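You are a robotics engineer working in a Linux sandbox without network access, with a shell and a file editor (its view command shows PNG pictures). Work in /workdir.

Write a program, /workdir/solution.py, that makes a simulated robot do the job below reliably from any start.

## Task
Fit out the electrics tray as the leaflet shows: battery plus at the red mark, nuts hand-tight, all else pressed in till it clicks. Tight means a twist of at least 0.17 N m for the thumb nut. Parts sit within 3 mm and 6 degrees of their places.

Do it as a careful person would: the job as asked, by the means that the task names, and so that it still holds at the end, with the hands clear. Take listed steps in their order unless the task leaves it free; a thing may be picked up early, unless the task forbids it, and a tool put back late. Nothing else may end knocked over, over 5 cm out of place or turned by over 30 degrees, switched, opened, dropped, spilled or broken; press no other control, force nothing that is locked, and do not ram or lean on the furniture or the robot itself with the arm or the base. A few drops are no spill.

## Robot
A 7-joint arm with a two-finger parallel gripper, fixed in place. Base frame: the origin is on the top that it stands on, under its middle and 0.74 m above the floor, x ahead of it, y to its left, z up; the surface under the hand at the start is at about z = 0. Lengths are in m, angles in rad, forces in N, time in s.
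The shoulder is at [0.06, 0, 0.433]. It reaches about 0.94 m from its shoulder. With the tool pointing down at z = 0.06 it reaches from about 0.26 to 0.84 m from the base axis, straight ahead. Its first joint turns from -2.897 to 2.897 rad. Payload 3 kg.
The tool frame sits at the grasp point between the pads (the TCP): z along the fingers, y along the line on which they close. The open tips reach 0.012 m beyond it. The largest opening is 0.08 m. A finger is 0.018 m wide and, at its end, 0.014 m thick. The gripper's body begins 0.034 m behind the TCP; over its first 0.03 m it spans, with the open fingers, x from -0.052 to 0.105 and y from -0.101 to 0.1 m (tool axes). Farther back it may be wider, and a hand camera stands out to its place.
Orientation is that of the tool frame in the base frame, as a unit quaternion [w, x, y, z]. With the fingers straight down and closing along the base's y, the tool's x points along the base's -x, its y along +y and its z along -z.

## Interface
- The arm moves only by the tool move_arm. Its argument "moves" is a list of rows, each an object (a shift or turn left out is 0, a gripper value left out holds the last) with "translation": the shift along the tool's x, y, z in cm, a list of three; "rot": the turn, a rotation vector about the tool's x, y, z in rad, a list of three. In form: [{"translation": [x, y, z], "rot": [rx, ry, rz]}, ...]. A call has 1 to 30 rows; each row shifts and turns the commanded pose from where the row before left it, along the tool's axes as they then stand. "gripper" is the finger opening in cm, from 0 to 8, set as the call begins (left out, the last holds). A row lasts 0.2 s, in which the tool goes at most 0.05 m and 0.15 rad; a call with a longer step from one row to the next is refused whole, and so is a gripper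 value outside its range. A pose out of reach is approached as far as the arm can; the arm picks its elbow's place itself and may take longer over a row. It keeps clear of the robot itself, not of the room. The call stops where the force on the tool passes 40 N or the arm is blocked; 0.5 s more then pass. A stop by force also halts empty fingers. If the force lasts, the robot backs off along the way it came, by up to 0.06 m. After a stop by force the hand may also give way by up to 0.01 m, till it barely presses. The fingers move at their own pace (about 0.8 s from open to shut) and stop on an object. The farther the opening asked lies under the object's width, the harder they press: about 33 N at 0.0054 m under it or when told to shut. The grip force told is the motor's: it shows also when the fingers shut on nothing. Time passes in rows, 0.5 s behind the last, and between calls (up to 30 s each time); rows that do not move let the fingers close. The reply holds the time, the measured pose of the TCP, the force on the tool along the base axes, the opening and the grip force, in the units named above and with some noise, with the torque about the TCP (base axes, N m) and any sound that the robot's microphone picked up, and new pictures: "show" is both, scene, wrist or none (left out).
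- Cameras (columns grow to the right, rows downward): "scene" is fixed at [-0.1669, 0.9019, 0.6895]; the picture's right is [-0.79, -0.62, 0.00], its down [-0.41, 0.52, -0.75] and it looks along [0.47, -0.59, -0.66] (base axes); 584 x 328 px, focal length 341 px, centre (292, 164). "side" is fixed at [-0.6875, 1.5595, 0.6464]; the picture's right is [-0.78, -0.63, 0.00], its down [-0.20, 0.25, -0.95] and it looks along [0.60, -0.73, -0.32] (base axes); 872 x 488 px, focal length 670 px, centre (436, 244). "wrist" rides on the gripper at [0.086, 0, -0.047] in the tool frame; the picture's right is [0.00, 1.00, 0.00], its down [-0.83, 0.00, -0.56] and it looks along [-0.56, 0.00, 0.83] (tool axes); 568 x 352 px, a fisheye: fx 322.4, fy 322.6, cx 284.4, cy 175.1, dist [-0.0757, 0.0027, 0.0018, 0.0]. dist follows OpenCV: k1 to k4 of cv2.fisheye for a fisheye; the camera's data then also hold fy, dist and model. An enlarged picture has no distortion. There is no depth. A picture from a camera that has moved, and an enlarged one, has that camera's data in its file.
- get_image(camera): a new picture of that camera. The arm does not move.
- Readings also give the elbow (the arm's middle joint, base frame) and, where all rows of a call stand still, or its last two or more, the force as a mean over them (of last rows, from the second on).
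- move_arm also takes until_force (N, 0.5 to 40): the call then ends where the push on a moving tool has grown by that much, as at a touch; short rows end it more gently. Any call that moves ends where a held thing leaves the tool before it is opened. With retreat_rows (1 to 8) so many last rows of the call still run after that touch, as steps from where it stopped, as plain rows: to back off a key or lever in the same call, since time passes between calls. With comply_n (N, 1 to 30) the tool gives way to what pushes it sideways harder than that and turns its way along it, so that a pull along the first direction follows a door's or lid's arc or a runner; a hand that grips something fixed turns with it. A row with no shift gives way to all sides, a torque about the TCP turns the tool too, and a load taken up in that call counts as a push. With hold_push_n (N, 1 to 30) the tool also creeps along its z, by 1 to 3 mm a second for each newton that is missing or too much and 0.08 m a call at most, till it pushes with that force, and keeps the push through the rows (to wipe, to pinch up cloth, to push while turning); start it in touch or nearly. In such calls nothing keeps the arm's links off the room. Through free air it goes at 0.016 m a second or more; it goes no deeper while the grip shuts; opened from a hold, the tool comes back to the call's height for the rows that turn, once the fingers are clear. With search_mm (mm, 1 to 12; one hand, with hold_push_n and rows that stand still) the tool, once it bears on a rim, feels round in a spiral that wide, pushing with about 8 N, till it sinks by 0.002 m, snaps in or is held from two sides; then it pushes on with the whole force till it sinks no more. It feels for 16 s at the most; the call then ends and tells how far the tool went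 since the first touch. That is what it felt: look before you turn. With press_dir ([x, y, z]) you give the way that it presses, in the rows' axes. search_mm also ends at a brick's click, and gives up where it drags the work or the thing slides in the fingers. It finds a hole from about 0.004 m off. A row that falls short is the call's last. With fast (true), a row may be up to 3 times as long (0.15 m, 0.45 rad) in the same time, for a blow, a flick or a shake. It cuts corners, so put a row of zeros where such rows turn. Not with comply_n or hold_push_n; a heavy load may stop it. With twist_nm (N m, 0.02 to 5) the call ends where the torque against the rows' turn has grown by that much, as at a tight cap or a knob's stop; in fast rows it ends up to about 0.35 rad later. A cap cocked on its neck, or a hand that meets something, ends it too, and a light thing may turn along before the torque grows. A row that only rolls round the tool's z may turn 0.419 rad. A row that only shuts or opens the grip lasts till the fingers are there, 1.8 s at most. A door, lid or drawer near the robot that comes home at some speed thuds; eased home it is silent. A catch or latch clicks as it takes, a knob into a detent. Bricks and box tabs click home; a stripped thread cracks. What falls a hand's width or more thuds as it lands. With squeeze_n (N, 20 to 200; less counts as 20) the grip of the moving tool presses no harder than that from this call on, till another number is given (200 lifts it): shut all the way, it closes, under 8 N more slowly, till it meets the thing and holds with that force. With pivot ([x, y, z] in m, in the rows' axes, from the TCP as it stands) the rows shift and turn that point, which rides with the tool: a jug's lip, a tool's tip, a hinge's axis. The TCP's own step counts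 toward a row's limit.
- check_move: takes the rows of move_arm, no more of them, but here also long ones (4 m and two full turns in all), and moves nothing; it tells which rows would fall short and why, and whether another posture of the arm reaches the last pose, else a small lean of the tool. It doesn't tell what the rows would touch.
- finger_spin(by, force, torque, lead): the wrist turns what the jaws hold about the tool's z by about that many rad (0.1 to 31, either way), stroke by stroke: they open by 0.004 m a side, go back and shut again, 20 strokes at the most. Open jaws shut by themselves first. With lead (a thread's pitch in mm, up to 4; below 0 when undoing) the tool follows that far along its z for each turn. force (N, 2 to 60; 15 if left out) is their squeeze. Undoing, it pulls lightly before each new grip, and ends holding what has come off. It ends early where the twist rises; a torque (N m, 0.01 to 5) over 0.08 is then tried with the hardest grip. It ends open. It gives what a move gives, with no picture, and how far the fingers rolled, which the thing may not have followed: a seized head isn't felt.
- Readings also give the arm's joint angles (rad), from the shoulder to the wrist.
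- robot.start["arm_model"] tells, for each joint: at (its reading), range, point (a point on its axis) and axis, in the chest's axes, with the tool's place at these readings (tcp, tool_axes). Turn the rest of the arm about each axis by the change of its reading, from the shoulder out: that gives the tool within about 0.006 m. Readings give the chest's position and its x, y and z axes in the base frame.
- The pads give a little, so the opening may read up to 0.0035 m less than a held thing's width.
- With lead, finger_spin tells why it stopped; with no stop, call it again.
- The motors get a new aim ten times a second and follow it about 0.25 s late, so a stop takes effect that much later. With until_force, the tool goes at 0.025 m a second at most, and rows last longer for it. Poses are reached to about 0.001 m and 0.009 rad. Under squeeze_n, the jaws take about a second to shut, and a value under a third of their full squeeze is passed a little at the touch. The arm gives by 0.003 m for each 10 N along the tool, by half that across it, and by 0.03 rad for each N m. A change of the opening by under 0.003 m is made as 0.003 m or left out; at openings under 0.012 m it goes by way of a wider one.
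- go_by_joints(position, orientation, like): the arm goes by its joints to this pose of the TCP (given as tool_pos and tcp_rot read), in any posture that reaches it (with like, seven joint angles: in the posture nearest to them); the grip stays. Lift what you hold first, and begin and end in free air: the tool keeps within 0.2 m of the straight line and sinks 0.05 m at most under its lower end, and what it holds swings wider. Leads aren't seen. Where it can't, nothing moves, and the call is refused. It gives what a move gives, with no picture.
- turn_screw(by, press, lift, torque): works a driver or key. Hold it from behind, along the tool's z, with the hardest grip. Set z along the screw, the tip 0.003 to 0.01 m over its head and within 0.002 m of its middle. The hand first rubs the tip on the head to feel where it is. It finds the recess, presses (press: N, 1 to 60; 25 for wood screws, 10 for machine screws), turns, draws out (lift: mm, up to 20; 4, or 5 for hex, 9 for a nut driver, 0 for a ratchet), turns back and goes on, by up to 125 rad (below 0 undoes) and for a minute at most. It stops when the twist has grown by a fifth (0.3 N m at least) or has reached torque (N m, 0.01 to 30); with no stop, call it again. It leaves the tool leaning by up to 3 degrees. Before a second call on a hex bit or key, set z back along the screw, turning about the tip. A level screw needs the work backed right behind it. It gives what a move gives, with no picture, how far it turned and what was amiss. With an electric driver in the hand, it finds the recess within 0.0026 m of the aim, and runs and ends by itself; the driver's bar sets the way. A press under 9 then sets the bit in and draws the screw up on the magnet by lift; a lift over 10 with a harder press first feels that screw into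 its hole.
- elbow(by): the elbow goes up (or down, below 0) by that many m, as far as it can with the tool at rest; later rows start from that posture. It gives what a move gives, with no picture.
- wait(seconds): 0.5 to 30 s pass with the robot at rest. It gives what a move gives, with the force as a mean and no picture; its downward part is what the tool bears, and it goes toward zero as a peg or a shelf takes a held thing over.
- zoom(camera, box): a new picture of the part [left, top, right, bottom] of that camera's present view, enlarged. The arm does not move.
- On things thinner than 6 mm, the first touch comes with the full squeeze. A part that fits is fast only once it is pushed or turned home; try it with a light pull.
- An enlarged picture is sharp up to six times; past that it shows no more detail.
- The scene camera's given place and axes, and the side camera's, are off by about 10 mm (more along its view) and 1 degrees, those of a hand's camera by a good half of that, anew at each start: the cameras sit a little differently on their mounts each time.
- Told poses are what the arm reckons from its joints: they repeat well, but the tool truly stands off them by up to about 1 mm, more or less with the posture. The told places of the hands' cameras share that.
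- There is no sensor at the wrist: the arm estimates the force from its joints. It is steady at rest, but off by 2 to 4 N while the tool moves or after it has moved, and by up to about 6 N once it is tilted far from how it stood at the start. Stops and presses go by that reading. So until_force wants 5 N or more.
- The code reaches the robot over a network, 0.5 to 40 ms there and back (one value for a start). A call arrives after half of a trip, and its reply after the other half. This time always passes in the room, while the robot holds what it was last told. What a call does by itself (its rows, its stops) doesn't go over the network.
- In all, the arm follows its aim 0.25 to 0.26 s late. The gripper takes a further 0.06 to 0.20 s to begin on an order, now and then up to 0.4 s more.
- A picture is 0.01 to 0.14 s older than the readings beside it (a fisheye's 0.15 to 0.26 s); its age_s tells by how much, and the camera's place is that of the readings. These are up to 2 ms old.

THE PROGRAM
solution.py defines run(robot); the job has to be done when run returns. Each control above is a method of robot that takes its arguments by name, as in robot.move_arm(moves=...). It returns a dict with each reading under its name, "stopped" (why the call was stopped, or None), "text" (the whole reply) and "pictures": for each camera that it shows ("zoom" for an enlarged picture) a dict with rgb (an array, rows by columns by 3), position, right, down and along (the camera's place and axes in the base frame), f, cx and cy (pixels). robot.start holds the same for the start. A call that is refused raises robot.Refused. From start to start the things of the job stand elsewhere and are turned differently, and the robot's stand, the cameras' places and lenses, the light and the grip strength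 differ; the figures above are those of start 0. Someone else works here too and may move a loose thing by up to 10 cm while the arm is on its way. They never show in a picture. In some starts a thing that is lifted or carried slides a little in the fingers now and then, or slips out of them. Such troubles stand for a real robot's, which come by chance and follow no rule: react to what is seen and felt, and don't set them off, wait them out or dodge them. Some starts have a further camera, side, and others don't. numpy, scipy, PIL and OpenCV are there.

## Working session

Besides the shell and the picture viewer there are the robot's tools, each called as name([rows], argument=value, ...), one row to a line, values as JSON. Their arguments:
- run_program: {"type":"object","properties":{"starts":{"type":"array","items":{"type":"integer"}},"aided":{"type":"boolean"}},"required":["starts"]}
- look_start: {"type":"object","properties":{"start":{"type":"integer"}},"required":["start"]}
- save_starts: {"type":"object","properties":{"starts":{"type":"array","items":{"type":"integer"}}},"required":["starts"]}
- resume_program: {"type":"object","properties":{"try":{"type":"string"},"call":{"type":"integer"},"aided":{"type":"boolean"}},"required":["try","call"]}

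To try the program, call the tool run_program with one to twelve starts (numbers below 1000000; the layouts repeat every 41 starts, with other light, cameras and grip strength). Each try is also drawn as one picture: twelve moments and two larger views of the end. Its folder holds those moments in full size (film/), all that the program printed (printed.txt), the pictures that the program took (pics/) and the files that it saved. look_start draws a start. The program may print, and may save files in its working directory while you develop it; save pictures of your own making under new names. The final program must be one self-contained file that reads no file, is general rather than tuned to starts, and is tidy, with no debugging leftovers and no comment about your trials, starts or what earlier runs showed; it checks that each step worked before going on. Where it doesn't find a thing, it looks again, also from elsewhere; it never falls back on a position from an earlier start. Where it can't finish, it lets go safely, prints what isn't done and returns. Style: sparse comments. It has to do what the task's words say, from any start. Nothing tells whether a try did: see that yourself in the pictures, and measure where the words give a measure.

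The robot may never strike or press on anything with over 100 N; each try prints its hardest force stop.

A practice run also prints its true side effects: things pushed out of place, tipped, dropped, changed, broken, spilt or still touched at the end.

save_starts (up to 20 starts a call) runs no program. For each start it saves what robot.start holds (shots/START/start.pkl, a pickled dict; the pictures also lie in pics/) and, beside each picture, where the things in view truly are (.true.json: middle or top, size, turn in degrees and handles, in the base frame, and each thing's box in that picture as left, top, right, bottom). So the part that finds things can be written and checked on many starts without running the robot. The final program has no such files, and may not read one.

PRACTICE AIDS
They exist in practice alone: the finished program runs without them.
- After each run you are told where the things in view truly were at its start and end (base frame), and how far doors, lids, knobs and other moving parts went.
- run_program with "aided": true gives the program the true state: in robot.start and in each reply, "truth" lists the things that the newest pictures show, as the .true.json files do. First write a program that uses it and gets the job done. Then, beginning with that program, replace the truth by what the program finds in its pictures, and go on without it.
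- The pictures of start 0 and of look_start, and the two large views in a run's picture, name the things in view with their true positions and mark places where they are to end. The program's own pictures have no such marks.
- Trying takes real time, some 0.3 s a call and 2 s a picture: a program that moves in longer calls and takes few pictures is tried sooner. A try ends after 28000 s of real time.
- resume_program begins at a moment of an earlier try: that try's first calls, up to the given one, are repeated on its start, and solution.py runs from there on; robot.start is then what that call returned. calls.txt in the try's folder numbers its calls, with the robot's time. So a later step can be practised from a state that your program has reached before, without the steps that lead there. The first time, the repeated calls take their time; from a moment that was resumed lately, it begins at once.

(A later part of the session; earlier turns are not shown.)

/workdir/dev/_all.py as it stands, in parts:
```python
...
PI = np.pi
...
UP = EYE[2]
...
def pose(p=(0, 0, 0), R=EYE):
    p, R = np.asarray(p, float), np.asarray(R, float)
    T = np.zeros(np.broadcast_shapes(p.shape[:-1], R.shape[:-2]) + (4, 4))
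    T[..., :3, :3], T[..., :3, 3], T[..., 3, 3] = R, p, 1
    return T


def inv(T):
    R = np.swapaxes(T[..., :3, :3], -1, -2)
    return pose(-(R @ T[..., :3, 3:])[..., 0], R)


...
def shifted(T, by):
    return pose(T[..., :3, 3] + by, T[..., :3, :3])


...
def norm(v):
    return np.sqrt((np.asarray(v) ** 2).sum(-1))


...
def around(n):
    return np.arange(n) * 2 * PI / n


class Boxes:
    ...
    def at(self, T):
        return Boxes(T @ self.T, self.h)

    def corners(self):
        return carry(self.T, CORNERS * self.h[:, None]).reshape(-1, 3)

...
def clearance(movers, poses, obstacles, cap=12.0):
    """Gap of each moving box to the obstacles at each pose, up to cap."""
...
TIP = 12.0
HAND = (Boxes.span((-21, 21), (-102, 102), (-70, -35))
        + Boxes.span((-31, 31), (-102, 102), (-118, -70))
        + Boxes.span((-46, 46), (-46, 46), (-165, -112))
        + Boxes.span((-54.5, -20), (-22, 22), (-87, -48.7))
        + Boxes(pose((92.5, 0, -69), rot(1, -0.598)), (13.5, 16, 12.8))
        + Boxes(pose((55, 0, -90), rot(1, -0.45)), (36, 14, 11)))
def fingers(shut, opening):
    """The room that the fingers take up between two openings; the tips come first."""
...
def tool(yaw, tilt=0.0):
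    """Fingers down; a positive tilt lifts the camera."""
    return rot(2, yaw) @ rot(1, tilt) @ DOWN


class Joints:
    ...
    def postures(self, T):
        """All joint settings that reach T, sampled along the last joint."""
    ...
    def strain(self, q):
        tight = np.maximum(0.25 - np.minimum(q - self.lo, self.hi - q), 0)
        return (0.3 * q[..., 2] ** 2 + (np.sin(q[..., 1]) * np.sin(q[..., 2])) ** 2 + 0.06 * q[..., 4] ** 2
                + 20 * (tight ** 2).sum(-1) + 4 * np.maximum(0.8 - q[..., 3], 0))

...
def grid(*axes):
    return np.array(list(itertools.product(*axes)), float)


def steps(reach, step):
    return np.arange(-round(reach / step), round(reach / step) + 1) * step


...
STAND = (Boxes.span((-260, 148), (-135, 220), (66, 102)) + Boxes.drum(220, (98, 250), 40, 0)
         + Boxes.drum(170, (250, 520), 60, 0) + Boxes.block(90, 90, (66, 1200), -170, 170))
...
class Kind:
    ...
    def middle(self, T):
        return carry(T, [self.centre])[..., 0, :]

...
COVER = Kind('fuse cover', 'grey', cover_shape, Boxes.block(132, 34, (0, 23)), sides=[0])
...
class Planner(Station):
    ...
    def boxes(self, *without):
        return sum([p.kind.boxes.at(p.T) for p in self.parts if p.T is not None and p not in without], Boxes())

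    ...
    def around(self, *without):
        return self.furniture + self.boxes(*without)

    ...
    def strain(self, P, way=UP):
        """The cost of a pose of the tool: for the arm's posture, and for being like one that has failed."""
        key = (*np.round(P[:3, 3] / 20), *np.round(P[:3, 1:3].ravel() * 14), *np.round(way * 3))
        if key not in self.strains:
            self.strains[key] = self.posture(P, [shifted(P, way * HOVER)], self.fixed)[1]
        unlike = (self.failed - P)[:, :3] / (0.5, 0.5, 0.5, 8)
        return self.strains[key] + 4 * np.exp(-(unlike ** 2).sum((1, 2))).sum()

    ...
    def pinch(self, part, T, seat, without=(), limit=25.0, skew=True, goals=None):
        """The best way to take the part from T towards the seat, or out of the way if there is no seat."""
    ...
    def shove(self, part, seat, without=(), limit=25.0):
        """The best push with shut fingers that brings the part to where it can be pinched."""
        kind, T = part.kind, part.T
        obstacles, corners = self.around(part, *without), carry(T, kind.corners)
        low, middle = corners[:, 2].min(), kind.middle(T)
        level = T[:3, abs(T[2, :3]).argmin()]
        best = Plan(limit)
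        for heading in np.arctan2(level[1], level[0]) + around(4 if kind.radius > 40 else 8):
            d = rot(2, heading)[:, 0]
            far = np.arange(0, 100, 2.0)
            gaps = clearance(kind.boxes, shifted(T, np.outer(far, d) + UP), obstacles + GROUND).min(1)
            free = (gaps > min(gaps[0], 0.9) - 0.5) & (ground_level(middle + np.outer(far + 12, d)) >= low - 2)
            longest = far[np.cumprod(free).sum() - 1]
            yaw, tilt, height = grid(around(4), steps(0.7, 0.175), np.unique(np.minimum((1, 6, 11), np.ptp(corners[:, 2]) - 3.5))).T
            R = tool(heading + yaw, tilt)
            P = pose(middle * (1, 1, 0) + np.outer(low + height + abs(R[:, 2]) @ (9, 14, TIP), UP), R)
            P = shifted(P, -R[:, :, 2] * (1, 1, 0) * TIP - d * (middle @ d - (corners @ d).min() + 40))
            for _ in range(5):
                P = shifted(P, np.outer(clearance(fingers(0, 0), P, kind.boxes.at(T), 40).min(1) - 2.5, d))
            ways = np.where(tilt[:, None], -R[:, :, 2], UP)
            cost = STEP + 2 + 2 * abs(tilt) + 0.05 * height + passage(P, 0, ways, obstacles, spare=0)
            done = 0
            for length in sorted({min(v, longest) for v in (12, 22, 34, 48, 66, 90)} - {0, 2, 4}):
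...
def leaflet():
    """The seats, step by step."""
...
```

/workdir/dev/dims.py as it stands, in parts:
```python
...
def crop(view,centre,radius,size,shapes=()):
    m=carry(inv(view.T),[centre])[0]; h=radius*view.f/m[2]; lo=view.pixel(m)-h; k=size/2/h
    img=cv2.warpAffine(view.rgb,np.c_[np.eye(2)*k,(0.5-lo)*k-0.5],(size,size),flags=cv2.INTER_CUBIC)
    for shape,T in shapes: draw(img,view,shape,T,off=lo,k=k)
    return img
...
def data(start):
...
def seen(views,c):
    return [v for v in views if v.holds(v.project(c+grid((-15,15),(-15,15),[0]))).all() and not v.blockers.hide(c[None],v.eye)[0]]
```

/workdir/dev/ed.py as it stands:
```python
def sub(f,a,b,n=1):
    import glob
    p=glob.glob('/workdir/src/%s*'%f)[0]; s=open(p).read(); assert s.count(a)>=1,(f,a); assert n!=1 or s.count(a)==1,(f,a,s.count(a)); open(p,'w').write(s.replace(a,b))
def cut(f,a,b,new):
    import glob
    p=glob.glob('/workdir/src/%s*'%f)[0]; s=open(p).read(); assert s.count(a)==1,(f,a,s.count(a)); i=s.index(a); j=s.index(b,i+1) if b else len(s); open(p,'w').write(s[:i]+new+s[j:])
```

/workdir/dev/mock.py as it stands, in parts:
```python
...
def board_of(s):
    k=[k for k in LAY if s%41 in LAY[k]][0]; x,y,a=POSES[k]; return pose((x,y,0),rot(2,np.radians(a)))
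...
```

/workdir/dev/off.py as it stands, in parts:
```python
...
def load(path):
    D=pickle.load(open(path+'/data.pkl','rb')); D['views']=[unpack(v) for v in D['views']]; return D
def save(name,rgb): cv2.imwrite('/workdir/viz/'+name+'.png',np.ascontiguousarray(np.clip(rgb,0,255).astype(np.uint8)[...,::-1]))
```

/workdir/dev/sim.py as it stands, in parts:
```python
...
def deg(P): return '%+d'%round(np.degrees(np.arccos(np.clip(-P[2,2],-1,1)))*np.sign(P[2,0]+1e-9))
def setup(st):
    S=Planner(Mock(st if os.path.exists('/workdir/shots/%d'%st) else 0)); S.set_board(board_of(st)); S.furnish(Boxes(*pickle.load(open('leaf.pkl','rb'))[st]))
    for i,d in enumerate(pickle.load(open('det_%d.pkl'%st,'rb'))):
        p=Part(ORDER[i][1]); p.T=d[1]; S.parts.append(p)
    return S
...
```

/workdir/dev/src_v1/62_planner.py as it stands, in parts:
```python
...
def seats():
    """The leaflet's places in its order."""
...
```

```bash
cd /workdir/dev; export OMP_NUM_THREADS=1 OPENBLAS_NUM_THREADS=1; (timeout 560 python3 sim.py all 6 0 12 19 2 16 21 25 29 38 > s1.txt 2>&1 &) ; timeout 560 python3 sim.py all 11 22 1 4 8 13 28 39 40 9 > s2.txt 2>&1; cat s1.txt s2.txt
```

```text
6 49s 31 30 A f +0>+0@440,20L:7.0 +45>-33^3@S-98:3.7 f+0>+0:1.3 | 20 A f f+0>+0:3.1 | 10 A f +0>+0@400,180L:5.8 +45>-39^3@S335:2.8 -15>-15:2.8 (16s) | 15 A f +0>+0@440,40L:6.5 +45>-39^3@S335:3.1 +0>+0:1.3 | 10 A f +0>+0:1.3 | 5 A fu +5>+5@440,180L:6.5 +45>-39^3@S335:2.8 +0>+0:1.2 | fuse c +45>+45@-280,-200U:6.6 +0>+0:1.3 | relay -8>-8@-260,-40L:7.8 -30>+60@-260,-40U:4.5 +0>+0:0.6 | relay +0>+0:1.0 | flashe +0>+0:0.8 | regula +0>+0:0.9 | igniti +0>+0@440,100L:8.5 -30>+60@440,100U:4.4 +0>+0:0.8 | batter +0>+0:1.9 | bar +0>+0:0.9 | thumb +0>+0:0.5 | thumb +0>+0:0.8 | red ca +0>+0:0.9 | black +0>+0:1.2
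0 66s 33 30 A f ~+0>+0@-180,-80L:10.4 +55>-23^3@S-98:3.4 +0>+0:0.9 | 20 A f +0>+0@440,120L:5.8 +45>-33^3@S-98:3.7 +0>+0:0.9 | 10 A f +0>+0@-160,-140L:7.5 +45>-33^3@S-98:3.8 +0>+0:0.9 | 15 A f -15>-15@-180,-80L:11.5 f+55>-35@-180,-80L:11.4 f+55>-35:4.2 (19s) | 10 A f ~+0>+0@-180,-200L:10.1 +45>-33^2@S180:3.7 +0>+0:1.2 (8s) | 5 A fu +0>+0:1.1 | fuse c push[-0. 32.]:14.8 +13>+13:6.8 (14s) | relay +0>+0@440,180L:8.5 -30>+60@440,180U:4.5 +0>+0:0.6 | relay +0>+0:0.5 | flashe +0>+0:0.8 | regula +0>+0:0.8 | igniti -8>+25@440,180L:7.9 -30>+60@440,180U:4.4 +0>+0:0.5 | batter +0>+0:1.9 | bar +0>+0:0.9 | thumb +0>+0:0.5 | thumb +0>+0:0.5 | red ca +0>+0:0.9 | black +0>+0:0.9
12 58s 34 30 A f -5>-5@-180,-40L:7.0 +45>-33^3@S-98:3.8 +0>+0:0.9 | 20 A f ~+6>+6@-220,-220L:10.0 +45>-33^3@S-98:3.7 +0>+0:0.9 (9s) | 10 A f -20>+58^5@S-98:5.6 +0>+0:0.9 | 15 A f NOSPOT | 10 A f +0>+0@-220,-220L:6.9 +45>-39^3@S335:3.1 +0>+0:1.2 (10s) | 5 A fu +0>+0@440,180L:6.5 +45>-39^3@S335:2.8 +0>+0:1.2 (11s) | fuse c ~+41>+41@-220,-260U:9.2 +0>+0:0.6 | relay +0>+0:0.8 | relay +0>+0:0.7 | flashe -30>+21@440,180L:8.0 -30>+60@440,180U:4.4 +0>+0:0.5 | regula +0>+0:0.8 | igniti -15>-14@440,180L:8.8 -30>+60@440,180U:4.4 +0>+0:0.6 | batter +0>+0:1.9 | bar +0>+0:0.9 | thumb +0>+0:0.5 | thumb +0>+0:0.5 | red ca +0>+0:0.9 | black +53>-31@-260,-80L:8.8 +60>-30@-200,-80U:5.3 +0>+0:0.9
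19 31s 25 30 A f -5>-5@440,160L:6.1 +45>-33^3@S-98:3.7 +0>+0:0.9 | 20 A f -11>-2:1.6 | 10 A f +45>-33^3@S-98:3.2 +0>+0:0.9 | 15 A f -5>-1:1.5 | 10 A f +0>+0:1.2 | 5 A fu -10>-10@-180,-80L:7.0 +55>-29^3@S335:2.4 +0>+0:1.2 (10s) | fuse c ~+41>+41@-180,-200U:9.2 +0>+0:0.6 | relay -38>+52@440,180U:7.8 +0>+0:0.6 | relay +0>+0:0.7 | flashe +0>+0:0.6 | regula +0>+0:0.8 | igniti +0>+0:0.6 | batter +0>+0:1.9 | bar +0>+0:0.9 | thumb +0>+0:0.5 | thumb +0>+0:0.5 | red ca +0>+0:0.9 | black +0>+0:0.9
2 51s 30 30 A f ~+0>+0@-60,-200L:10.8 +45>-33^3@S-98:3.7 +0>+0:0.9 | 20 A f +40>-38^6@S-98:7.1 +0>+0:0.9 | 10 A f +5>+5@-80,-140L:6.2 +45>-33^3@S-98:4.0 +0>+0:0.9 | 15 A f STUCK | 10 A f ~+0>+0@-80,-140L:9.9 +45>-33^2@S211:3.6 +0>+0:1.2 (10s) | 5 A fu +45>-33^2@S211:2.5 +0>+0:1.2 | fuse c +0>+0:1.8 | relay +0>+0@-100,-160L:8.5 +53>-37@-100,-160U:4.5 +0>+0:0.6 | relay +0>+0:0.7 | flashe -15>+57@440,180U:4.6 +0>+0:0.5 | regula +0>+0:0.5 | igniti +0>+0:0.5 | batter +0>+0:1.9 | bar +0>+0:0.9 | thumb +0>+0:0.5 | thumb +0>+0:0.5 | red ca +53>-34@-140,-260L:9.3 -45>+45@-120,-200U:4.7 +0>+0:0.9 | black +0>+0:0.9
16 54s 30 30 A f STUCK | 20 A f f+0>+0:3.2 | 10 A f ~+0>+0@-260,-140L:10.0 +45>-39^3@S335:2.8 -15>-15:2.8 (18s) | 15 A f ~+0>+0@-240,-80L:10.8 +45>-39^3@S335:3.1 +0>+0:1.3 | 10 A f -20>+58^4@S304:4.1 +0>+0:1.3 | 5 A fu +5>+1:1.2 | fuse c +45>+45@-260,-200U:6.6 +0>+0:1.3 | relay +0>+0:0.6 | relay +14>-14@440,160L:8.5 +53>-37@440,160U:4.5 +0>+0:0.7 | flashe -30>+60@440,120U:4.7 +0>+0:0.8 | regula +0>+0:0.9 | igniti -8>-8@440,100L:8.5 -30>+60@440,100U:4.4 +0>+0:0.8 | batter +0>+0:1.9 | bar +0>+0:0.9 | thumb +0>+0:0.5 | thumb +0>+0:0.8 | red ca +0>+0:0.9 | black +0>+0@-240,100L:7.8 -38>+52@-180,100U:4.9 +0>+0:1.3
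21 47s 30 30 A f +15>+15@440,180L:8.7 +45>-33^3@S-98:4.4 f+0>+0:1.3 | 20 A f +18>-24@440,180L:7.2 -20>+58^5@S-98:5.0 f+0>+0:2.9 (13s) | 10 A f +20>+20@-220,-140L:6.3 +45>-33^3@S-98:4.0 -15>-15:3.1 (13s) | 15 A f +0>+0:1.2 | 10 A f +0>+0:1.3 | 5 A fu +0>+0@-240,-80L:6.7 +55>-29^3@S335:2.4 +0>+0:1.2 | fuse c +45>+45@-380,-260U:6.6 +0>+0:1.3 | relay -8>-8@-200,-160L:7.8 -30>+60@-240,-80U:4.5 +0>+0:0.6 | relay +0>+0:1.0 | flashe +0>+0:0.8 | regula -38>+52@440,100U:4.4 +0>+0:0.9 | igniti +8>+8:2.8 | batter +0>+0:1.9 | bar +0>+0:0.9 | thumb +0>+0:0.5 | thumb +0>+0:0.8 | red ca +0>+0:0.9 | black +0>+0:1.2
25 44s 27 30 A f +0>+0@440,0L:6.9 +45>-33^3@S-98:3.7 f+0>+0:1.3 | 20 A f f+0>+0:3.2 | 10 A f +10>+13:2.7 | 15 A f +0>+0:1.3 | 10 A f ~+42>-9@-260,-80L:10.7 +55>-29^3@S335:2.8 +0>+0:1.2 (12s) | 5 A fu +5>+5@400,100L:6.0 +45>-39^3@S335:2.8 +0>+0:1.2 | fuse c +45>+45@-260,-200U:6.6 +0>+0:1.3 | relay -8>-8@-260,-60L:8.6 -38>+52@-260,-80U:4.4 +0>+0:0.6 | relay +0>+0:1.0 | flashe +0>+0:0.8 | regula +0>+0:0.9 | igniti +0>+0:0.8 | batter +0>+0:1.9 | bar +0>+0:0.9 | thumb +0>+0:0.5 | thumb +0>+0:0.8 | red ca +0>+0:0.9 | black +0>+0:1.2
29 52s 29 30 A f f+0>+0:1.6 | 20 A f f+0>+0:3.1 | 10 A f +0>+0@440,100L:7.1 +40>-38^5@S335:3.5 -15>-15:2.8 (19s) | 15 A f -5>-5@440,160L:5.8 +40>-38^5@S335:3.8 +0>+0:1.3 | 10 A f ~+0>+0@-260,-140L:8.7 +45>-39^3@S335:3.1 +0>+0:1.2 | 5 A fu +0>+0:1.2 | fuse c +45>+45@-280,-200U:6.7 +0>+0:1.3 | relay ~+0>+0@-260,-160L:10.9 +53>-37@-280,-160U:4.5 +0>+0:0.6 | relay +0>+0@440,180L:8.5 +53>-37@440,180U:4.5 +0>+0:0.7 | flashe +0>+0:0.8 | regula +0>+0:0.9 | igniti +0>+0:0.8 | batter +0>+0:1.9 | bar +0>+0:0.9 | thumb +0>+0:0.5 | thumb +0>+0:0.8 | red ca +0>+0:0.9 | black +0>+0:1.2
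38 60s 32 30 A f +0>+0@-300,-180L:6.5 +45>-39^3@S304:2.9 f+0>+0:1.6 | 20 A f ~-20>-20@-240,-80L:11.1 +45>-39^3@S304:2.8 f+0>+0:3.0 (14s) | 10 A f -25>+53^4@S304:4.9 -15>-15:3.0 (9s) | 15 A f +40>-38^6@S304:5.1 +5>+5:3.0 | 10 A f [regulat]+8>+8@-300,-160U:3.2 -5>-1:1.4 (9s) | 5 A fu ~+0>+0@-240,-80L:11.1 +45>-39^3@S304:2.8 +0>+0:1.2 | fuse c +45>+45@440,80U:6.6 +0>+0:1.2 | relay +13>-11@440,100L:8.5 -30>+60@440,120U:4.5 +0>+0:0.6 | relay +0>+0:0.7 | flashe +0>+0:0.8 | regula +0>+0:0.9 | igniti +0>+0@440,100L:7.8 -30>+60@440,100U:4.4 +0>+0:0.8 | batter +0>+0:1.9 | bar +0>+0:0.9 | thumb +0>+0:0.5 | thumb +0>+0:0.8 | red ca +0>+0:0.9 | black +0>+0:1.4
11 104s 36 30 A f +16>+59^1@S-98:2.7 +0>+0:0.9 | 20 A f -20>+58^5@S-98:4.5 +0>+0:0.9 | 10 A f +35>+35@-180,-200L:11.1 +45>-33^3@S-98:3.8 +0>+0:0.9 | 15 A f +0>+0@-180,-200L:5.9 +45>-33^2@S180:3.6 +0>+0:1.2 | 10 A f push[-1. 22.]:14.5 +40>+40@-220,-240L:8.4 +45>-33^2@S180:3.8 +0>+0:1.2 (15s) | 5 A fu -25>+53^4@S335:5.7 +0>+0:1.3 | fuse c push[92.  0.]:16.1 +38>+38@-180,-260U:8.3 +0>+0:0.6 (12s) | relay -30>+60@-180,-200U:6.4 +0>+0:0.6 | relay +0>+0:0.9 | flashe +0>+0:0.9 | regula +0>+0:0.8 | igniti -8>-8:2.6 | batter +0>+0:1.9 | bar +0>+0:0.9 | thumb +0>+0:0.5 | thumb +0>+0:0.5 | red ca +0>+0@-260,-40L:7.8 -38>+52@-200,-60U:5.3 +0>+0:0.9 | black ~+6>-6@-200,-80L:17.0 -38>+52@-280,-80L:10.4 +60>-30@-200,-80U:5.2 +0>+0:0.9 (46s)
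22 108s 38 30 A f +45>-33^3@S-98:5.4 +0>+0:0.9 | 20 A f +35>+1@440,180L:6.1 +45>-33^3@S-98:3.7 +0>+0:0.9 | 10 A f -5>-5@-80,-140L:6.7 +45>-33^3@S-98:3.7 +0>+0:0.9 | 15 A f -35>+43^4@S211:7.0 +0>+0:1.2 | 10 A f +0>+0@-120,-180L:6.1 +45>-33^2@S211:3.5 +0>+0:1.2 (10s) | 5 A fu ~+0>+0@-80,-140L:10.9 +45>-33^2@S211:3.4 +0>+0:1.2 (12s) | fuse c ~+40>+47@-100,-200U:8.6 +0>+0:0.6 | relay +30>+30@-100,-160L:9.7 +53>-37@-100,-160U:4.6 +0>+0:0.6 | relay +0>+0:0.5 | flashe -30>+60@-80,-140U:5.3 +0>+0:0.5 | regula +0>+0:0.5 | igniti ~-20>-20@-80,-220L:10.3 +45>-45@-100,-180U:4.7 +0>+0:0.5 | batter +0>+0:1.9 | bar +0>+0:0.9 | thumb +0>+0:0.5 | thumb +0>+0:0.5 | red ca +8>+8@-120,-140U:3.8 +0>+0:0.9 | black ~-21>-21@-180,-80L:17.2 -38>+52@-120,-260L:10.5 -53>+37@-120,-240U:4.6 +0>+0:0.9 (50s)
1 39s 32 30 A f +0>+0@-100,-240L:6.5 +45>-33^3@S-98:3.7 +0>+0:0.9 | 20 A f f+0>+0:3.5 | 10 A f ~+6>+6@-100,-200L:13.7 +45>-33^3@S-98:3.7 +0>+0:0.9 | 15 A f [ignitio]+0>+0@-100,-160U:7.4 -20>+58^5@S-98:5.5 +0>+0:0.9 | 10 A f push[-1. 24.]:12.3 -5>-5@-120,-260L:6.2 +45>-33^3@S-98:3.7 +0>+0:0.9 (9s) | 5 A fu +0>+0@-120,-260L:6.9 +45>-33^3@S-98:3.7 +0>+0:0.6 | fuse c STUCK | relay +15>+15@-200,-160L:8.6 -30>+60@-180,-220U:4.5 +0>+0:0.6 | relay +0>+0:0.8 | flashe +0>+0:0.9 | regula -38>+48@440,180U:4.5 +0>+0:0.6 | igniti +0>+0:0.5 | batter +0>+0:1.9 | bar +0>+0:0.9 | thumb +0>+0:0.5 | thumb +0>+0:0.5 | red ca +0>+0:0.9 | black -8>-8@-120,-140U:3.8 +0>+0:0.9
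4 87s 38 30 A f +20>+20@-160,-140L:7.6 +45>-33^3@S-98:3.8 +0>+0:0.9 | 20 A f push[  2. -14.]:17.6 ~+40>+40@-60,-200L:11.0 +45>-33^3@S-98:4.0 +0>+0:0.9 (11s) | 10 A f ~+0>+0@-100,-140L:9.4 +45>-33^3@S-98:3.8 +0>+0:0.9 | 15 A f -20>+58^5@S-98:6.6 +0>+0:0.9 | 10 A f ~+0>+0@-100,-140L:9.6 +45>-33^3@S-98:3.8 +0>+0:0.9 | 5 A fu ~+0>+0@-100,-140L:10.0 +45>-33^3@S-98:3.9 +0>+0:0.6 | fuse c push[-68.  -3.]:24.2 ~+42>+42@-100,-200U:12.9 +0>+0:0.6 (42s) | relay +30>+30@-120,-160L:9.1 +53>-37@-120,-160U:4.5 +0>+0:0.6 | relay +0>+0:0.8 | flashe -8>-8@440,180L:7.8 -30>+60@440,180U:4.4 +0>+0:0.5 | regula +0>+0:0.7 | igniti +0>+0@-100,-160L:7.8 -30>+60@-100,-160U:4.4 +0>+0:0.5 | batter +0>+0:1.9 | bar +0>+0:0.9 | thumb +0>+0:0.5 | thumb +0>+0:0.5 | red ca +0>+0:0.9 | black +0>+0:0.9
8 46s 28 30 A f +0>+0@-120,-140L:7.3 +45>-33^3@S-98:3.7 +0>+0:0.9 | 20 A f +0>+0@440,180L:5.8 +45>-33^3@S-98:3.7 +0>+0:0.9 | 10 A f +0>+0:1.2 | 15 A f STUCK | 10 A f +0>+0:1.3 | 5 A fu +0>+0@-220,-200L:6.3 +45>-39^3@S335:2.9 +0>+0:1.3 (9s) | fuse c push[92. -0.]:16.1 +38>+38@-180,-220U:8.3 +0>+0:0.6 (13s) | relay +0>+0:0.6 | relay +2>+3:1.3 | flashe -8>+59@440,180U:4.3 +0>+0:0.5 | regula +0>+0:0.8 | igniti -8>-8@440,180L:7.8 -30>+60@440,180U:4.4 +0>+0:0.5 | batter +0>+0:1.9 | bar +0>+0:1.1 | thumb +0>+0:0.5 | thumb +0>+0:0.5 | red ca +0>+0:0.9 | black +0>+0:0.9
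13 45s 30 30 A f -20>+58^5@S-98:4.2 +0>+0:0.9 | 20 A f +5>+5@-120,-180L:7.0 +45>-33^3@S-98:3.7 +0>+0:0.9 | 10 A f +0>+0:1.0 | 15 A f +37>+1@-100,-240L:7.1 +50>-28^2@S180:3.6 +0>+0:1.2 (9s) | 10 A f +0>+0:1.2 | 5 A fu ~+0>+0@-80,-140L:10.6 +45>-33^2@S211:3.3 +0>+0:1.2 (12s) | fuse c +0>+0:1.8 | relay +0>+0@-100,-160L:8.5 +53>-37@-100,-160U:4.5 +0>+0:0.6 | relay +0>+0:0.7 | flashe +0>+0@-80,-160L:8.3 -30>+60@-80,-160U:4.6 +0>+0:0.5 | regula -38>+52@440,180U:4.5 +0>+0:0.5 | igniti +0>+0:0.5 | batter +0>+0:1.9 | bar +0>+0:0.9 | thumb +0>+0:0.5 | thumb +0>+0:0.5 | red ca +0>+0:0.9 | black +0>+0:0.9
28 48s 30 30 A f +45>-33^3@S-98:3.0 +0>+0:0.9 | 20 A f push[ 2. 22.]:14.5 +10>+10@-200,-80L:7.4 +45>-33^3@S-98:3.7 +0>+0:0.9 (9s) | 10 A f +55>-23^3@S-98:4.4 +0>+0:0.9 | 15 A f +5>-2:1.4 | 10 A f +0>+0:1.1 | 5 A fu +0>+0@-120,-140L:7.5 +45>-39^3@S335:2.9 +0>+0:1.3 (10s) | fuse c push[92. -0.]:16.1 +38>+38@-160,-200U:8.3 +0>+0:0.6 (13s) | relay -8>-8@-180,-160L:7.9 +53>-37@-180,-140U:4.5 +0>+0:0.6 | relay +0>+0:1.0 | flashe +0>+0:0.5 | regula -38>+52@440,180U:4.5 +0>+0:0.8 | igniti +0>+0:0.5 | batter +0>+0:1.9 | bar +0>+0:0.9 | thumb +0>+0:0.6 | thumb +0>+0:0.5 | red ca +0>+0:0.9 | black +0>+0:1.7
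```

```bash
cd /workdir/dev; export OMP_NUM_THREADS=1 OPENBLAS_NUM_THREADS=1; cat top.py; cat > t54.py <<'E'
from sim import *
for s in range(41):
    k=[k for k in LAY if s in LAY[k]][0]
    T=pickle.load(open('det_%d.pkl'%s,'rb'))[1][1]; b=board_of(s)@T
    print(s,k,COVER.middle(T).round(),'yaw %d up %.1f'%(np.degrees(np.arctan2(T[1,0],T[0,0]))%180,T[2,2]),COVER.middle(b)[:2].round(),end=' | ' if s%2==0 else '\n')
E
python3 t54.py; (timeout 500 python3 sim.py 6 3 5 23 24 31 33 37 9 34 > s1.txt 2>&1 &) ; timeout 500 python3 sim.py 6 14 18 20 39 7 10 15 17 32 27 35 36 26 30 40 > s2.txt 2>&1; sleep 20; cat s1.txt s2.txt
```

```text
from det import *
def world(st): return [(ORDER[i][1],d[1]) for i,d in enumerate(pickle.load(open('det_%d.pkl'%st,'rb')))]
def top(c,layers,half=42,size=290,text=''):
    im=np.full((size,size,3),235,np.uint8); k=size/2/half
    for boxes,col,fill in layers:
        for C in boxes.corners().reshape(-1,8,3):
            u=np.c_[(C[:,0]-c[0])*k+size/2,size/2-(C[:,1]-c[1])*k]; h=cv2.convexHull(np.round(u*8).astype(np.int32))
            if fill: cv2.fillConvexPoly(im,h,col,cv2.LINE_AA,3)
            else: cv2.polylines(im,[h],True,col,1,cv2.LINE_AA,3)
    cv2.putText(im,text,(2,14),0,0.45,(0,0,0)); cv2.rectangle(im,(0,0),(size-1,size-1),(0,0,0)); return im
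def sheet(ims,n=5):
    ims=ims+[ims[0]*0]*(-len(ims)%n); save('a',np.vstack([np.hstack(ims[i:i+n]) for i in range(0,len(ims),n)]))
if __name__=='__main__':
  ims=[]
  for a in sys.argv[1:]:
    st,i=map(int,a.split(':')); S=station(st); W=world(st); kind,T=W[i]
    others=sum([k.boxes.at(t) for j,(k,t) in enumerate(W) if j!=i and t is not None],Boxes())
    L=[(GROUND,(120,120,120),0),(FITTINGS,(170,120,60),1),(others,(130,130,200),1),(kind.boxes.at(T),(220,40,40),1)]; best=(np.inf,)
    for skew in (0,1):
        g=Grips(kind,T,skew); P=T@g.G
        if len(P):
            c=passage(P,g.width,UP,FITTINGS+ROOM+S.stand)+g.cost; j=c.argmin()
            if c[j]<best[0]: best=(c[j],P[j],g.width[j])
    tx=''
    if len(best)>1: f=fingers(best[2]+2,best[2]+2); L.append((Boxes(f.T[:2],f.h[:2]).at(best[1]),(0,120,0),0)); tx='%.1f t%d'%(best[0],np.degrees(np.arccos(-best[1][2,2].clip(-1,1))))
    ims.append(top(kind.middle(T),L,text=a+' z%.0f '%kind.middle(T)[2]+tx))
  sheet(ims)
0 A [255. -72.  20.] yaw 0 up 1.0 [213.  25.] | 1 B [104. 201.  12.] yaw 178 up 1.0 [436. 276.]
2 C [255. -72.  20.] yaw 179 up 1.0 [239. -62.] | 3 D [255. -72.  21.] yaw 0 up 1.0 [213. 125.]
4 B [296. -68.  21.] yaw 2 up 1.0 [167.  84.] | 5 D [255. -72.  20.] yaw 179 up 1.0 [213. 125.]
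6 E [255. -72.  20.] yaw 0 up 1.0 [213. -75.] | 7 C [362. -60.  20.] yaw 10 up 1.0 [ 172. -146.]
8 A [255. -72.  20.] yaw 179 up 1.0 [213.  25.] | 9 B [255. -72.  21.] yaw 179 up 1.0 [163. 125.]
10 C [255. -72.  20.] yaw 179 up 1.0 [239. -61.] | 11 A [255. -72.  20.] yaw 0 up 1.0 [213.  25.]
12 F [255. -72.  20.] yaw 179 up 1.0 [ 169. -133.] | 13 C [255. -72.  20.] yaw 179 up 1.0 [239. -62.]
14 A [255. -72.  20.] yaw 179 up 1.0 [213.  25.] | 15 C [255. -72.  20.] yaw 179 up 1.0 [238. -62.]
16 E [255. -72.  20.] yaw 0 up 1.0 [213. -75.] | 17 G [255. -72.  20.] yaw 179 up 1.0 [ 125. -163.]
18 A [255. -72.  20.] yaw 0 up 1.0 [213.  25.] | 19 F [255. -72.  20.] yaw 179 up 1.0 [ 169. -133.]
20 A [255. -72.  20.] yaw 179 up 1.0 [213.  25.] | 21 E [255. -72.  20.] yaw 0 up 1.0 [213. -75.]
22 C [362. -58.  20.] yaw 3 up 1.0 [ 173. -147.] | 23 D [255. -72.  20.] yaw 179 up 1.0 [213. 125.]
24 D [255. -72.  20.] yaw 179 up 1.0 [213. 125.] | 25 E [255. -72.  20.] yaw 0 up 1.0 [213. -75.]
26 I [256. -72.  20.] yaw 179 up 1.0 [203. -27.] | 27 H [255. -72.  20.] yaw 179 up 1.0 [ 125. -213.]
28 A [255. -72.  20.] yaw 179 up 1.0 [213.  25.] | 29 E [255. -72.  20.] yaw 0 up 1.0 [213. -75.]
30 F [255. -72.  20.] yaw 179 up 1.0 [ 169. -133.] | 31 D [255. -72.  20.] yaw 179 up 1.0 [213. 125.]
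32 G [255. -72.  20.] yaw 179 up 1.0 [ 125. -163.] | 33 D [290. -65.  20.] yaw 1 up 1.0 [220.  90.]
34 B [255. -72.  21.] yaw 179 up 1.0 [163. 125.] | 35 H [255. -72.  20.] yaw 179 up 1.0 [ 125. -213.]
36 H [255. -72.  20.] yaw 179 up 1.0 [ 125. -213.] | 37 D [388. -53.  16.] yaw 176 up 1.0 [232.  -8.]
38 E [255. -72.  20.] yaw 0 up 1.0 [213. -75.] | 39 A [255. -72.  20.] yaw 179 up 1.0 [213.  25.]
40 E [246. -64.  20.] yaw 172 up 1.0 [221. -66.] | 3 13s 2 fuse c push[-0. 32.]:13.5 +13>+13:6.5 (13s)
5 13s 3 fuse c push[-46.   0.]:13.2 +30>+30@-100,-200U:6.3 +0>+0:0.6 (13s)
23 12s 3 fuse c push[-46.   0.]:13.3 +30>+30@-80,-200U:6.3 +0>+0:0.6 (12s)
24 13s 3 fuse c push[-46.   0.]:13.2 +30>+30@-80,-200U:6.3 +0>+0:0.6 (13s)
31 14s 2 fuse c push[ 0. 32.]:13.4 +13>-10:6.5 (14s)
33 12s 2 fuse c push[-1. 22.]:13.5 +13>+13:6.5 (12s)
14 18s 3 fuse c push[92. -0.]:16.4 +38>+37@-140,-200U:8.4 +0>+0:0.6 (18s)
18 14s 3 fuse c push[92.  0.]:16.1 +38>+38@-180,-220U:8.3 +0>+0:0.6 (14s)
20 13s 2 fuse c push[ 0. 32.]:14.8 +13>+13:6.8 (13s)
39 14s 3 fuse c push[92. -0.]:16.1 +38>+38@-180,-200U:8.3 +0>+0:0.6 (14s)
7 0s 1 fuse c -38>-30:7.7
10 0s 1 fuse c +0>+0:1.8
15 0s 1 fuse c +0>+0:1.8
17 0s 1 fuse c +8>+8:3.9
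32 0s 1 fuse c +8>+8:3.9
27 0s 1 fuse c +8>+8:3.9
35 0s 1 fuse c +8>+8:3.8
36 0s 1 fuse c +8>+8:3.8
26 0s 1 fuse c -15>-15:4.1
30 1s 2 fuse c ~+41>+41@-180,-200U:9.2 +0>+0:0.6
40 1s 2 fuse c +53>+53@-260,-240U:8.9 +0>+0:1.2
```

```bash
cd /workdir/dev; export OMP_NUM_THREADS=1 OPENBLAS_NUM_THREADS=1; cat s1.txt | tail -3; cat > t55.py <<'E'
from det import *
import sys
s=int(sys.argv[1]); views,tr=data(s); c=np.array(list(map(float,sys.argv[2].split(',')))); r=float(sys.argv[3])
ims=[crop(v,c,r,420) for v in seen(views,c)][:6]
ims+=[ims[0]*0]*(-len(ims)%3)
save('a',np.vstack([np.hstack(ims[i:i+3]) for i in range(0,len(ims),3)]))
print([(t['name'],t['c'].round(),t['tilt']) for t in tr if norm(t['c']-c)<r*1.2])
E
python3 t55.py 1 104,201,12 130
```

```text
31 14s 2 fuse c push[ 0. 32.]:13.4 +13>-10:6.5 (14s)
33 12s 2 fuse c push[-1. 22.]:13.5 +13>+13:6.5 (12s)
37 7s 2 fuse c push[ 2. 36.]:7.7 +0>+0:1.0
[('relay', array([121., 126.,  21.]), 90), ('ignition', array([205., 115.,  36.]), 0)]
```

View /workdir/viz/a.png

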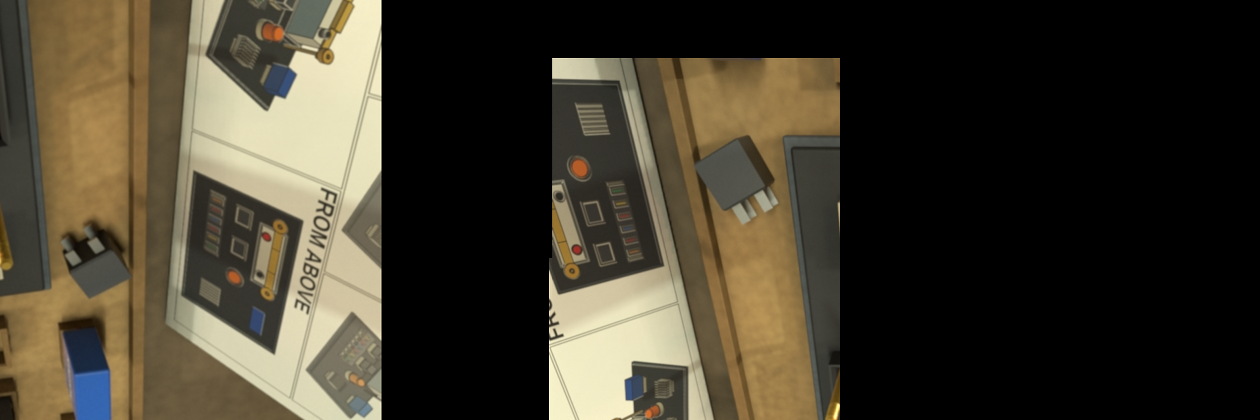

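```bash
cd /workdir/dev; export OMP_NUM_THREADS=1 OPENBLAS_NUM_THREADS=1; tail -2 s1.txt; (timeout 570 python3 det.py q $(seq 0 2 40) > d1.txt 2>&1 &) ; timeout 570 python3 det.py q $(seq 1 2 39) > d2.txt 2>&1; sleep 15; cat d1.txt d2.txt; tail -2 s1.txt
```

```text
33 12s 2 fuse c push[-1. 22.]:13.5 +13>+13:6.5 (12s)
37 7s 2 fuse c push[ 2. 36.]:7.7 +0>+0:1.0
Still running in the background as job /tmp/bash_jobs.1000/ba0eb114841a (pid 8493).
```

```bash
cd /workdir/dev; sleep 5; cat d1.txt d2.txt; tail -3 s1.txt; ps aux | grep -c 'python3 [ds]'
```

```text
0 | 59s
2 | 25s | cap 0.79 0.9s e[-1.6 -1.2 -1.2] tilt 175/180
4 | 28s
6 | 70s
8 | 62s
10 | 28s | regulator 0.72 7.5s e[-9.   0.2  2. ] tilt 5/0 | fuse15 0.64 0.9s e[-8.2 -1.7  8.4] tilt 73/92 | fuse5 0.77 1.1s e[ 8.3  0.8 -9.5] tilt 89/90
12 | 123s
14 | 53s
16 | 45s | fuse20 0.73 1.9s e[ 1.1 -0.4  0.7] tilt 9/0
18 | 51s
1 | 54s
3 | 33s | regulator 0.62 10.0s e[2.3 0.  0.4] tilt 0/0
5 | 57s
7 | 27s | fuse15 0.76 1.3s e[-0.1 -0.6  0.5] tilt 8/0
9 | 69s | fuse10 0.68 25.3s e[-352.7  -86.5   14.9] tilt 89/90
11 | 45s
13 | 50s
15 | 56s
17 | 33s
19 | 54s | fuse20 0.64 2.3s e[1.  1.1 0.6] tilt 8/0
21 | 67s
37 7s 2 fuse c push[ 2. 36.]:7.7 +0>+0:1.0
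9 36s 0 fuse c STUCK (36s)
34 52s 0 fuse c STUCK (52s)
0
```

```bash
cd /workdir; grep -n -A30 '###### \[fuse cover' runs/038_start9/log.txt | cut -c1-200 | head -40; tail -3 runs/038_start9/log.txt | cut -c1-200; cat runs/039_start1/printed.txt | head -60; ls dev/*.py -t | head -20 | tr '\n' ' '
```

```text
351: 613  826 ###### [fuse cover -58]
352- 613  826  next_step <relay [ -94.5 -159.8   12. ]> None 1 = Plan(4.5 relay P=[-104.1 -159.8   20.9]/y0,t-30 floor w30 ) 
353- 613  826 next_step <fuse cover [254.9 -72.1  20.8]> [fuse cover -58] = Plan(27.8 relay P=[-104.1 -159.8   20.9]/y0,t-30 floor w30 ) (43s cpu)
354- 613  826 pick Plan(27.8 relay P=[-104.1 -159.8   20.9]/y0,t-30 floor w30 )
355- 617  863  view 82 (568, 568) drift [ 0.3  0.1 -0.3] tool [-104.3 -159.5   70.1]/y0,t-30
356- 617  863  sighted  True Find([ -95.8 -157.4   12. ] z[-1.0, 0.02, -0.0] 0.83 R) ERR[-1.8 -0.4 -0. ] tilt 90/90  moved 3.1
357- 623  870  descend [-105.4 -157.3   20.9]/y0,t-30 [0. 0. 1.] 14.00 = 0.24 
358- 626  874 = True 
359- 626  874 set_down [0. 0. 0.]/y0,t180 None
360- 626  874  free_spot <relay None> [0. 0. 0.]/y0,t180 30.00 [-104.5 -157.8   55. ] None = [-120. -260.    0.]/y90,t180 
361- 630  881  view 83 (568, 568) drift [ 0. -0.  0.] tool [-129.3 -259.8   49.3]/y-180,t60
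362- 630  881  in_hand 0.73 shift [ 0.3 -1.   0.5] turn [-0.3 -2.8 -0. ] w29.4 ERR[-0.8  0.2  0.8] tilt 2/0
363- 633  884  . move [-129.7 -261.    28.9] F [-0.4 -0.2  1. ] w29.4 ['stopped in row 5: UF']
364- 634  886  . move [-130.  -261.1   28.9] F [-0.5  0.1  1.5] w29.4 ['stopped in row 3: UF']
365- 635  886  release [-120.1 -260.     0. ]/y90,t180 True
366- 637  889  next_step <flasher [320.   49.9  30. ]> None 1 = Plan(4.0 flasher P=[319.3  51.7  42.8]/y-67,t-7 floor w28 ) 
367- 637  889 next_step <fuse cover [254.9 -72.1  20.8]> [fuse cover -58] = Plan(17.3 flasher P=[319.3  51.7  42.8]/y-67,t-7 floor w28 ) (28s cpu)
368- 637  889 pick Plan(17.3 flasher P=[319.3  51.7  42.8]/y-67,t-7 floor w28 )
369- 642  924  view 84 (568, 568) drift [0.6 0.6 0.8] tool [319.9  52.2  93.1]/y-67,t-7
370- 642  924  sighted  True Find([320.3  49.8  30. ] z[-0.0, 0.0, 1.0] 0.90 R)   moved 0.5
371- 645  930  descend [319.6  51.7  42.8]/y-67,t-7 [0. 0. 1.] 14.00 = 0.55 
372- 648  934 = True 
373- 648  934 set_down [0. 0. 0.]/y0,t180 None
374- 648  934  free_spot <flasher None> [0. 0. 0.]/y0,t180 28.00 [319.1  52.9  78. ] None = [-100. -140.    0.]/y-157,t180 
375- 652  941  view 85 (568, 568) drift [-0.  -0.1 -0.1] tool [-103.1 -140.5   54.1]/y-7,t-7
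376- 652  941  in_hand 0.68 shift [-0.9  0.6 -1.3] turn [ 0.2 -1.3 -0.1] w27.3 
377- 655  945  . move [-103.4 -140.    33.4] F [-1.4  2.1  0.1] w27.3 ['stopped in row 6: UF']
378- 656  946  . move [-102.9 -139.7   33.3] F [-1.1  1.6  1.3] w27.3 ['stopped in row 3: UF']
379- 657  947  release [ -99.9 -139.5    0. ]/y-157,t180 True
380- 659  950 next_step <fuse cover [254.9 -72.1  20.8]> [fuse cover -58] = Plan(15.3 fuse cover P=[337.4 -66.1  35.2]/y-90,t-30 push[-44.5   0.    0. ]  ) (11s cpu)
381- 659  950 inspect <fuse cover [254.9 -72.1  20.8]>
 670  977 next_step <fuse cover [255.  -72.2  20.8]> [fuse cover -58] = Plan(15.3 fuse cover P=[337.5 -66.5  35.2]/y-90,t-30 push[-44.5   0.1   0. ]  ) (11s cpu)
 670  977 push Plan(15.3 fuse cover P=[337.5 -66.5  35.2]/y-90,t-30 push[-44.5   0.1   0. ]  )
 675  997  descend [337.5 -66.5  35.2]/y-90,t-30 [0.  0.5 0.9] 10 = 1.27 
robot 190 s, real 198 s, cpu 1 s, calls 197
dev/_all.py dev/t55.py dev/t54.py dev/t53.py dev/det.py dev/sim.py dev/t46.py dev/spy.py dev/st.py dev/ed.py dev/t52.py dev/t51.py dev/t50.py dev/t49.py dev/t48.py dev/t47.py dev/t45.py dev/t44.py dev/t43.py dev/exp_body.py 
```

```bash
cd /workdir/dev; export OMP_NUM_THREADS=1 OPENBLAS_NUM_THREADS=1; cat > t56.py <<'E'
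from sim import *
import _all
S=setup(9); seats=sum(leaflet(),[]); 
for s in seats[:6]:
    p=[p for p in S.parts if p.kind is s.kind and not p.seat][0]; p.T=s.T; p.seat=s
cov=S.parts[1]; seat=seats[6]
print([(p.kind.name,p.kind.middle(p.T).round()) for p in S.parts if not p.seat])
others=[p for p in S.parts if p is not cov and not p.seat]
for d in ((0,0),(-20,0),(-30,0),(-42,0),(0,30),(-42,30),(-20,30),(60,0),(100,0),(140,0),(180,0),(220,0)):
    T=shifted(cov.T,(*d,0)); 
    if d[0]>100: T=shifted(T,-9*UP)
    out=[]
    for wo in ((),others):
        pl=S.pinch(cov,T,seat,wo); out.append('%.1f'%pl.cost+(' %s %s %s'%(pl.P[:3,3].round(),deg(pl.P),pl.flush) if pl.cost<99 else ''))
    print(d,out)
t0=time.time(); pl=S.shove(cov,seat,others); print(pl.__dict__,time.time()-t0)
E
python3 t56.py
```

```text
[('battery', array([-265.,  110.,   51.])), ('fuse cover', array([255., -72.,  21.])), ('ignition unit', array([205., 115.,  43.])), ('flasher', array([320.,  50.,  35.])), ('regulator', array([300., 115.,  35.])), ('relay', array([260., 179.,  12.])), ('relay', array([190.,  50.,  33.])), ('bar', array([-265.,   40.,   22.])), ('thumb nut', array([-310.,  -15.,   17.])), ('thumb nut', array([-241.,   -2.,   17.])), ('red cap', array([-399.,  -91.,    8.])), ('black cap', array([-351.,  118.,   17.]))]
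(0, 0) ['inf', 'inf']
(-20, 0) ['15.6 [162. -75.  32.] +42 False', '15.6 [162. -75.  32.] +42 False']
(-30, 0) ['9.0 [152. -72.  28.] +30 True', '9.0 [152. -72.  28.] +30 True']
(-42, 0) ['7.2 [154. -72.  28.] +30 True', '7.2 [154. -72.  28.] +30 True']
(0, 30) ['inf', 'inf']
(-42, 30) ['6.5 [154. -42.  28.] +30 True', '6.5 [154. -42.  28.] +30 True']
(-20, 30) ['15.7 [165. -26.  35.] +41 False', '15.7 [165. -26.  35.] +41 False']
(60, 0) ['inf', 'inf']
(100, 0) ['inf', 'inf']
(140, 0) ['inf', 'inf']
(180, 0) ['inf', 'inf']
(220, 0) ['inf', 'inf']
{'cost': inf, 'goal': None, 'push': None} 8.719590425491333
```

```bash
cd /workdir/dev; export OMP_NUM_THREADS=1 OPENBLAS_NUM_THREADS=1; cat > t57.py <<'E'
from sim import *
S=setup(9); seats=sum(leaflet(),[]); 
for s in seats[:6]:
    p=[p for p in S.parts if p.kind is s.kind and not p.seat][0]; p.T=s.T; p.seat=s
cov=S.parts[1]; seat=seats[6]
others=[p for p in S.parts if p is not cov and not p.seat]
for tilt in (-0.35,-0.52,-0.7,-0.87,0.35,0.52,0.7,0.87):
  for yaw in (-PI/2,PI/2):
    R=tool(yaw,tilt)
    if R[1,2]>0: continue
    for x in (337,295):
        P=pose(np.array([x,-72,9+11+abs(R[2])@(9,14,TIP)])-R[:,2]*(1,1,0)*TIP,R)
        print(tilt,round(yaw,1),P[:3,3].round(),'stand',clearance(fingers(0,0)+HAND,P,STAND.at(S.nominal),30).round(0).astype(int)[0,4:],'others',clearance(fingers(0,0)+HAND,P,S.boxes(cov),30).min().round(),'strain',S.strain(P,-R[:,2]),len(S.joints.postures(inv(S.arm.base)@P)))
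E
python3 t57.py
```

```text
-0.35 -1.6 [337. -68.  34.] stand [ 18  18  11  12  12 -17  30  30] others -2.0 strain 0.31240993774095865 296
-0.35 -1.6 [295. -68.  34.] stand [18 18 11 12 12 -8 30 30] others -2.0 strain 0.29411604616181586 356
-0.52 -1.6 [337. -66.  35.] stand [23 23 20 27 30 -4 30 30] others -14.0 strain 0.6505603874274624 272
-0.52 -1.6 [295. -66.  35.] stand [23 23 20 27 30  1 30 30] others -6.0 strain 0.6315551701911772 279
-0.7 -1.6 [337. -64.  35.] stand [28 28 29 30 30 10 30 30] others -14.0 strain 0.24542068192121738 146
-0.7 -1.6 [295. -64.  35.] stand [28 28 29 30 30 12 30 30] others -6.0 strain 0.09203245061427826 155
-0.87 -1.6 [337. -63.  35.] stand [30 30 30 30 30 24 30 30] others -12.0 strain 0.005405292381154046 130
-0.87 -1.6 [295. -63.  35.] stand [30 30 30 30 30 24 30 30] others -4.0 strain 0.016988974499897953 143
0.35 1.6 [337. -68.  34.] stand [ 18  18  11  12  12  30 -49 -37] others 30.0 strain 0.37801176267153896 352
0.35 1.6 [295. -68.  34.] stand [ 18  18  11  12  12  30 -28 -11] others 30.0 strain 0.41290229247404553 402
0.52 1.6 [337. -66.  35.] stand [ 23  23  20  27  30  30 -39 -21] others 26.0 strain 0.6658407532466435 286
0.52 1.6 [295. -66.  35.] stand [ 23  23  20  27  30  30 -13   3] others 26.0 strain inf 281
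0.7 1.6 [337. -64.  35.] stand [ 28  28  29  30  30  30 -20  -1] others 11.0 strain 0.15103754169176808 186
0.7 1.6 [295. -64.  35.] stand [28 28 29 30 30 30  2 17] others 11.0 strain 0.07812174190908217 189
0.87 1.6 [337. -63.  35.] stand [30 30 30 30 30 30 -1 18] others -3.0 strain 0.005405794403539228 174
0.87 1.6 [295. -63.  35.] stand [30 30 30 30 30 30 16 25] others -3.0 strain 0.016988462454441113 175
```

```bash
cd /workdir/dev; export OMP_NUM_THREADS=1 OPENBLAS_NUM_THREADS=1; python3 - <<'E'
from ed import *
sub('62','''            yaw, tilt, height = grid(around(4), steps(0.7, 0.175), np.unique(np.minimum((1, 6, 11), np.ptp(corners[:, 2]) - 3.5))).T
''','''            yaw, tilt, height = grid(around(4), steps(0.84, 0.14), heights).T
''')
sub('62','''        level = T[:3, abs(T[2, :3]).argmin()]
''','''        level = T[:3, abs(T[2, :3]).argmin()]
        heights = np.unique(np.minimum((1, 6, 11, 17), np.ptp(corners[:, 2]) - 3.5))
''')
E
(timeout 500 python3 sim.py 6 9 1 8 > s1.txt 2>&1 &) ; timeout 500 python3 sim.py 6 34 4 14 > s2.txt 2>&1; sleep 10; cat s1.txt s2.txt
```

```text
9 51s 0 fuse c STUCK (51s)
1 2s 0 fuse c STUCK
8 16s 2 fuse c push[ 0. 32.]:15.0 +13>+13:6.7 (16s)
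34 50s 0 fuse c STUCK (50s)
4 43s 3 fuse c push[-68.  -3.]:22.1 ~+42>+42@-100,-200U:12.8 +0>+0:0.6 (43s)
14 21s 2 fuse c push[ 0. 32.]:14.7 +13>-11:6.4 (21s)
```

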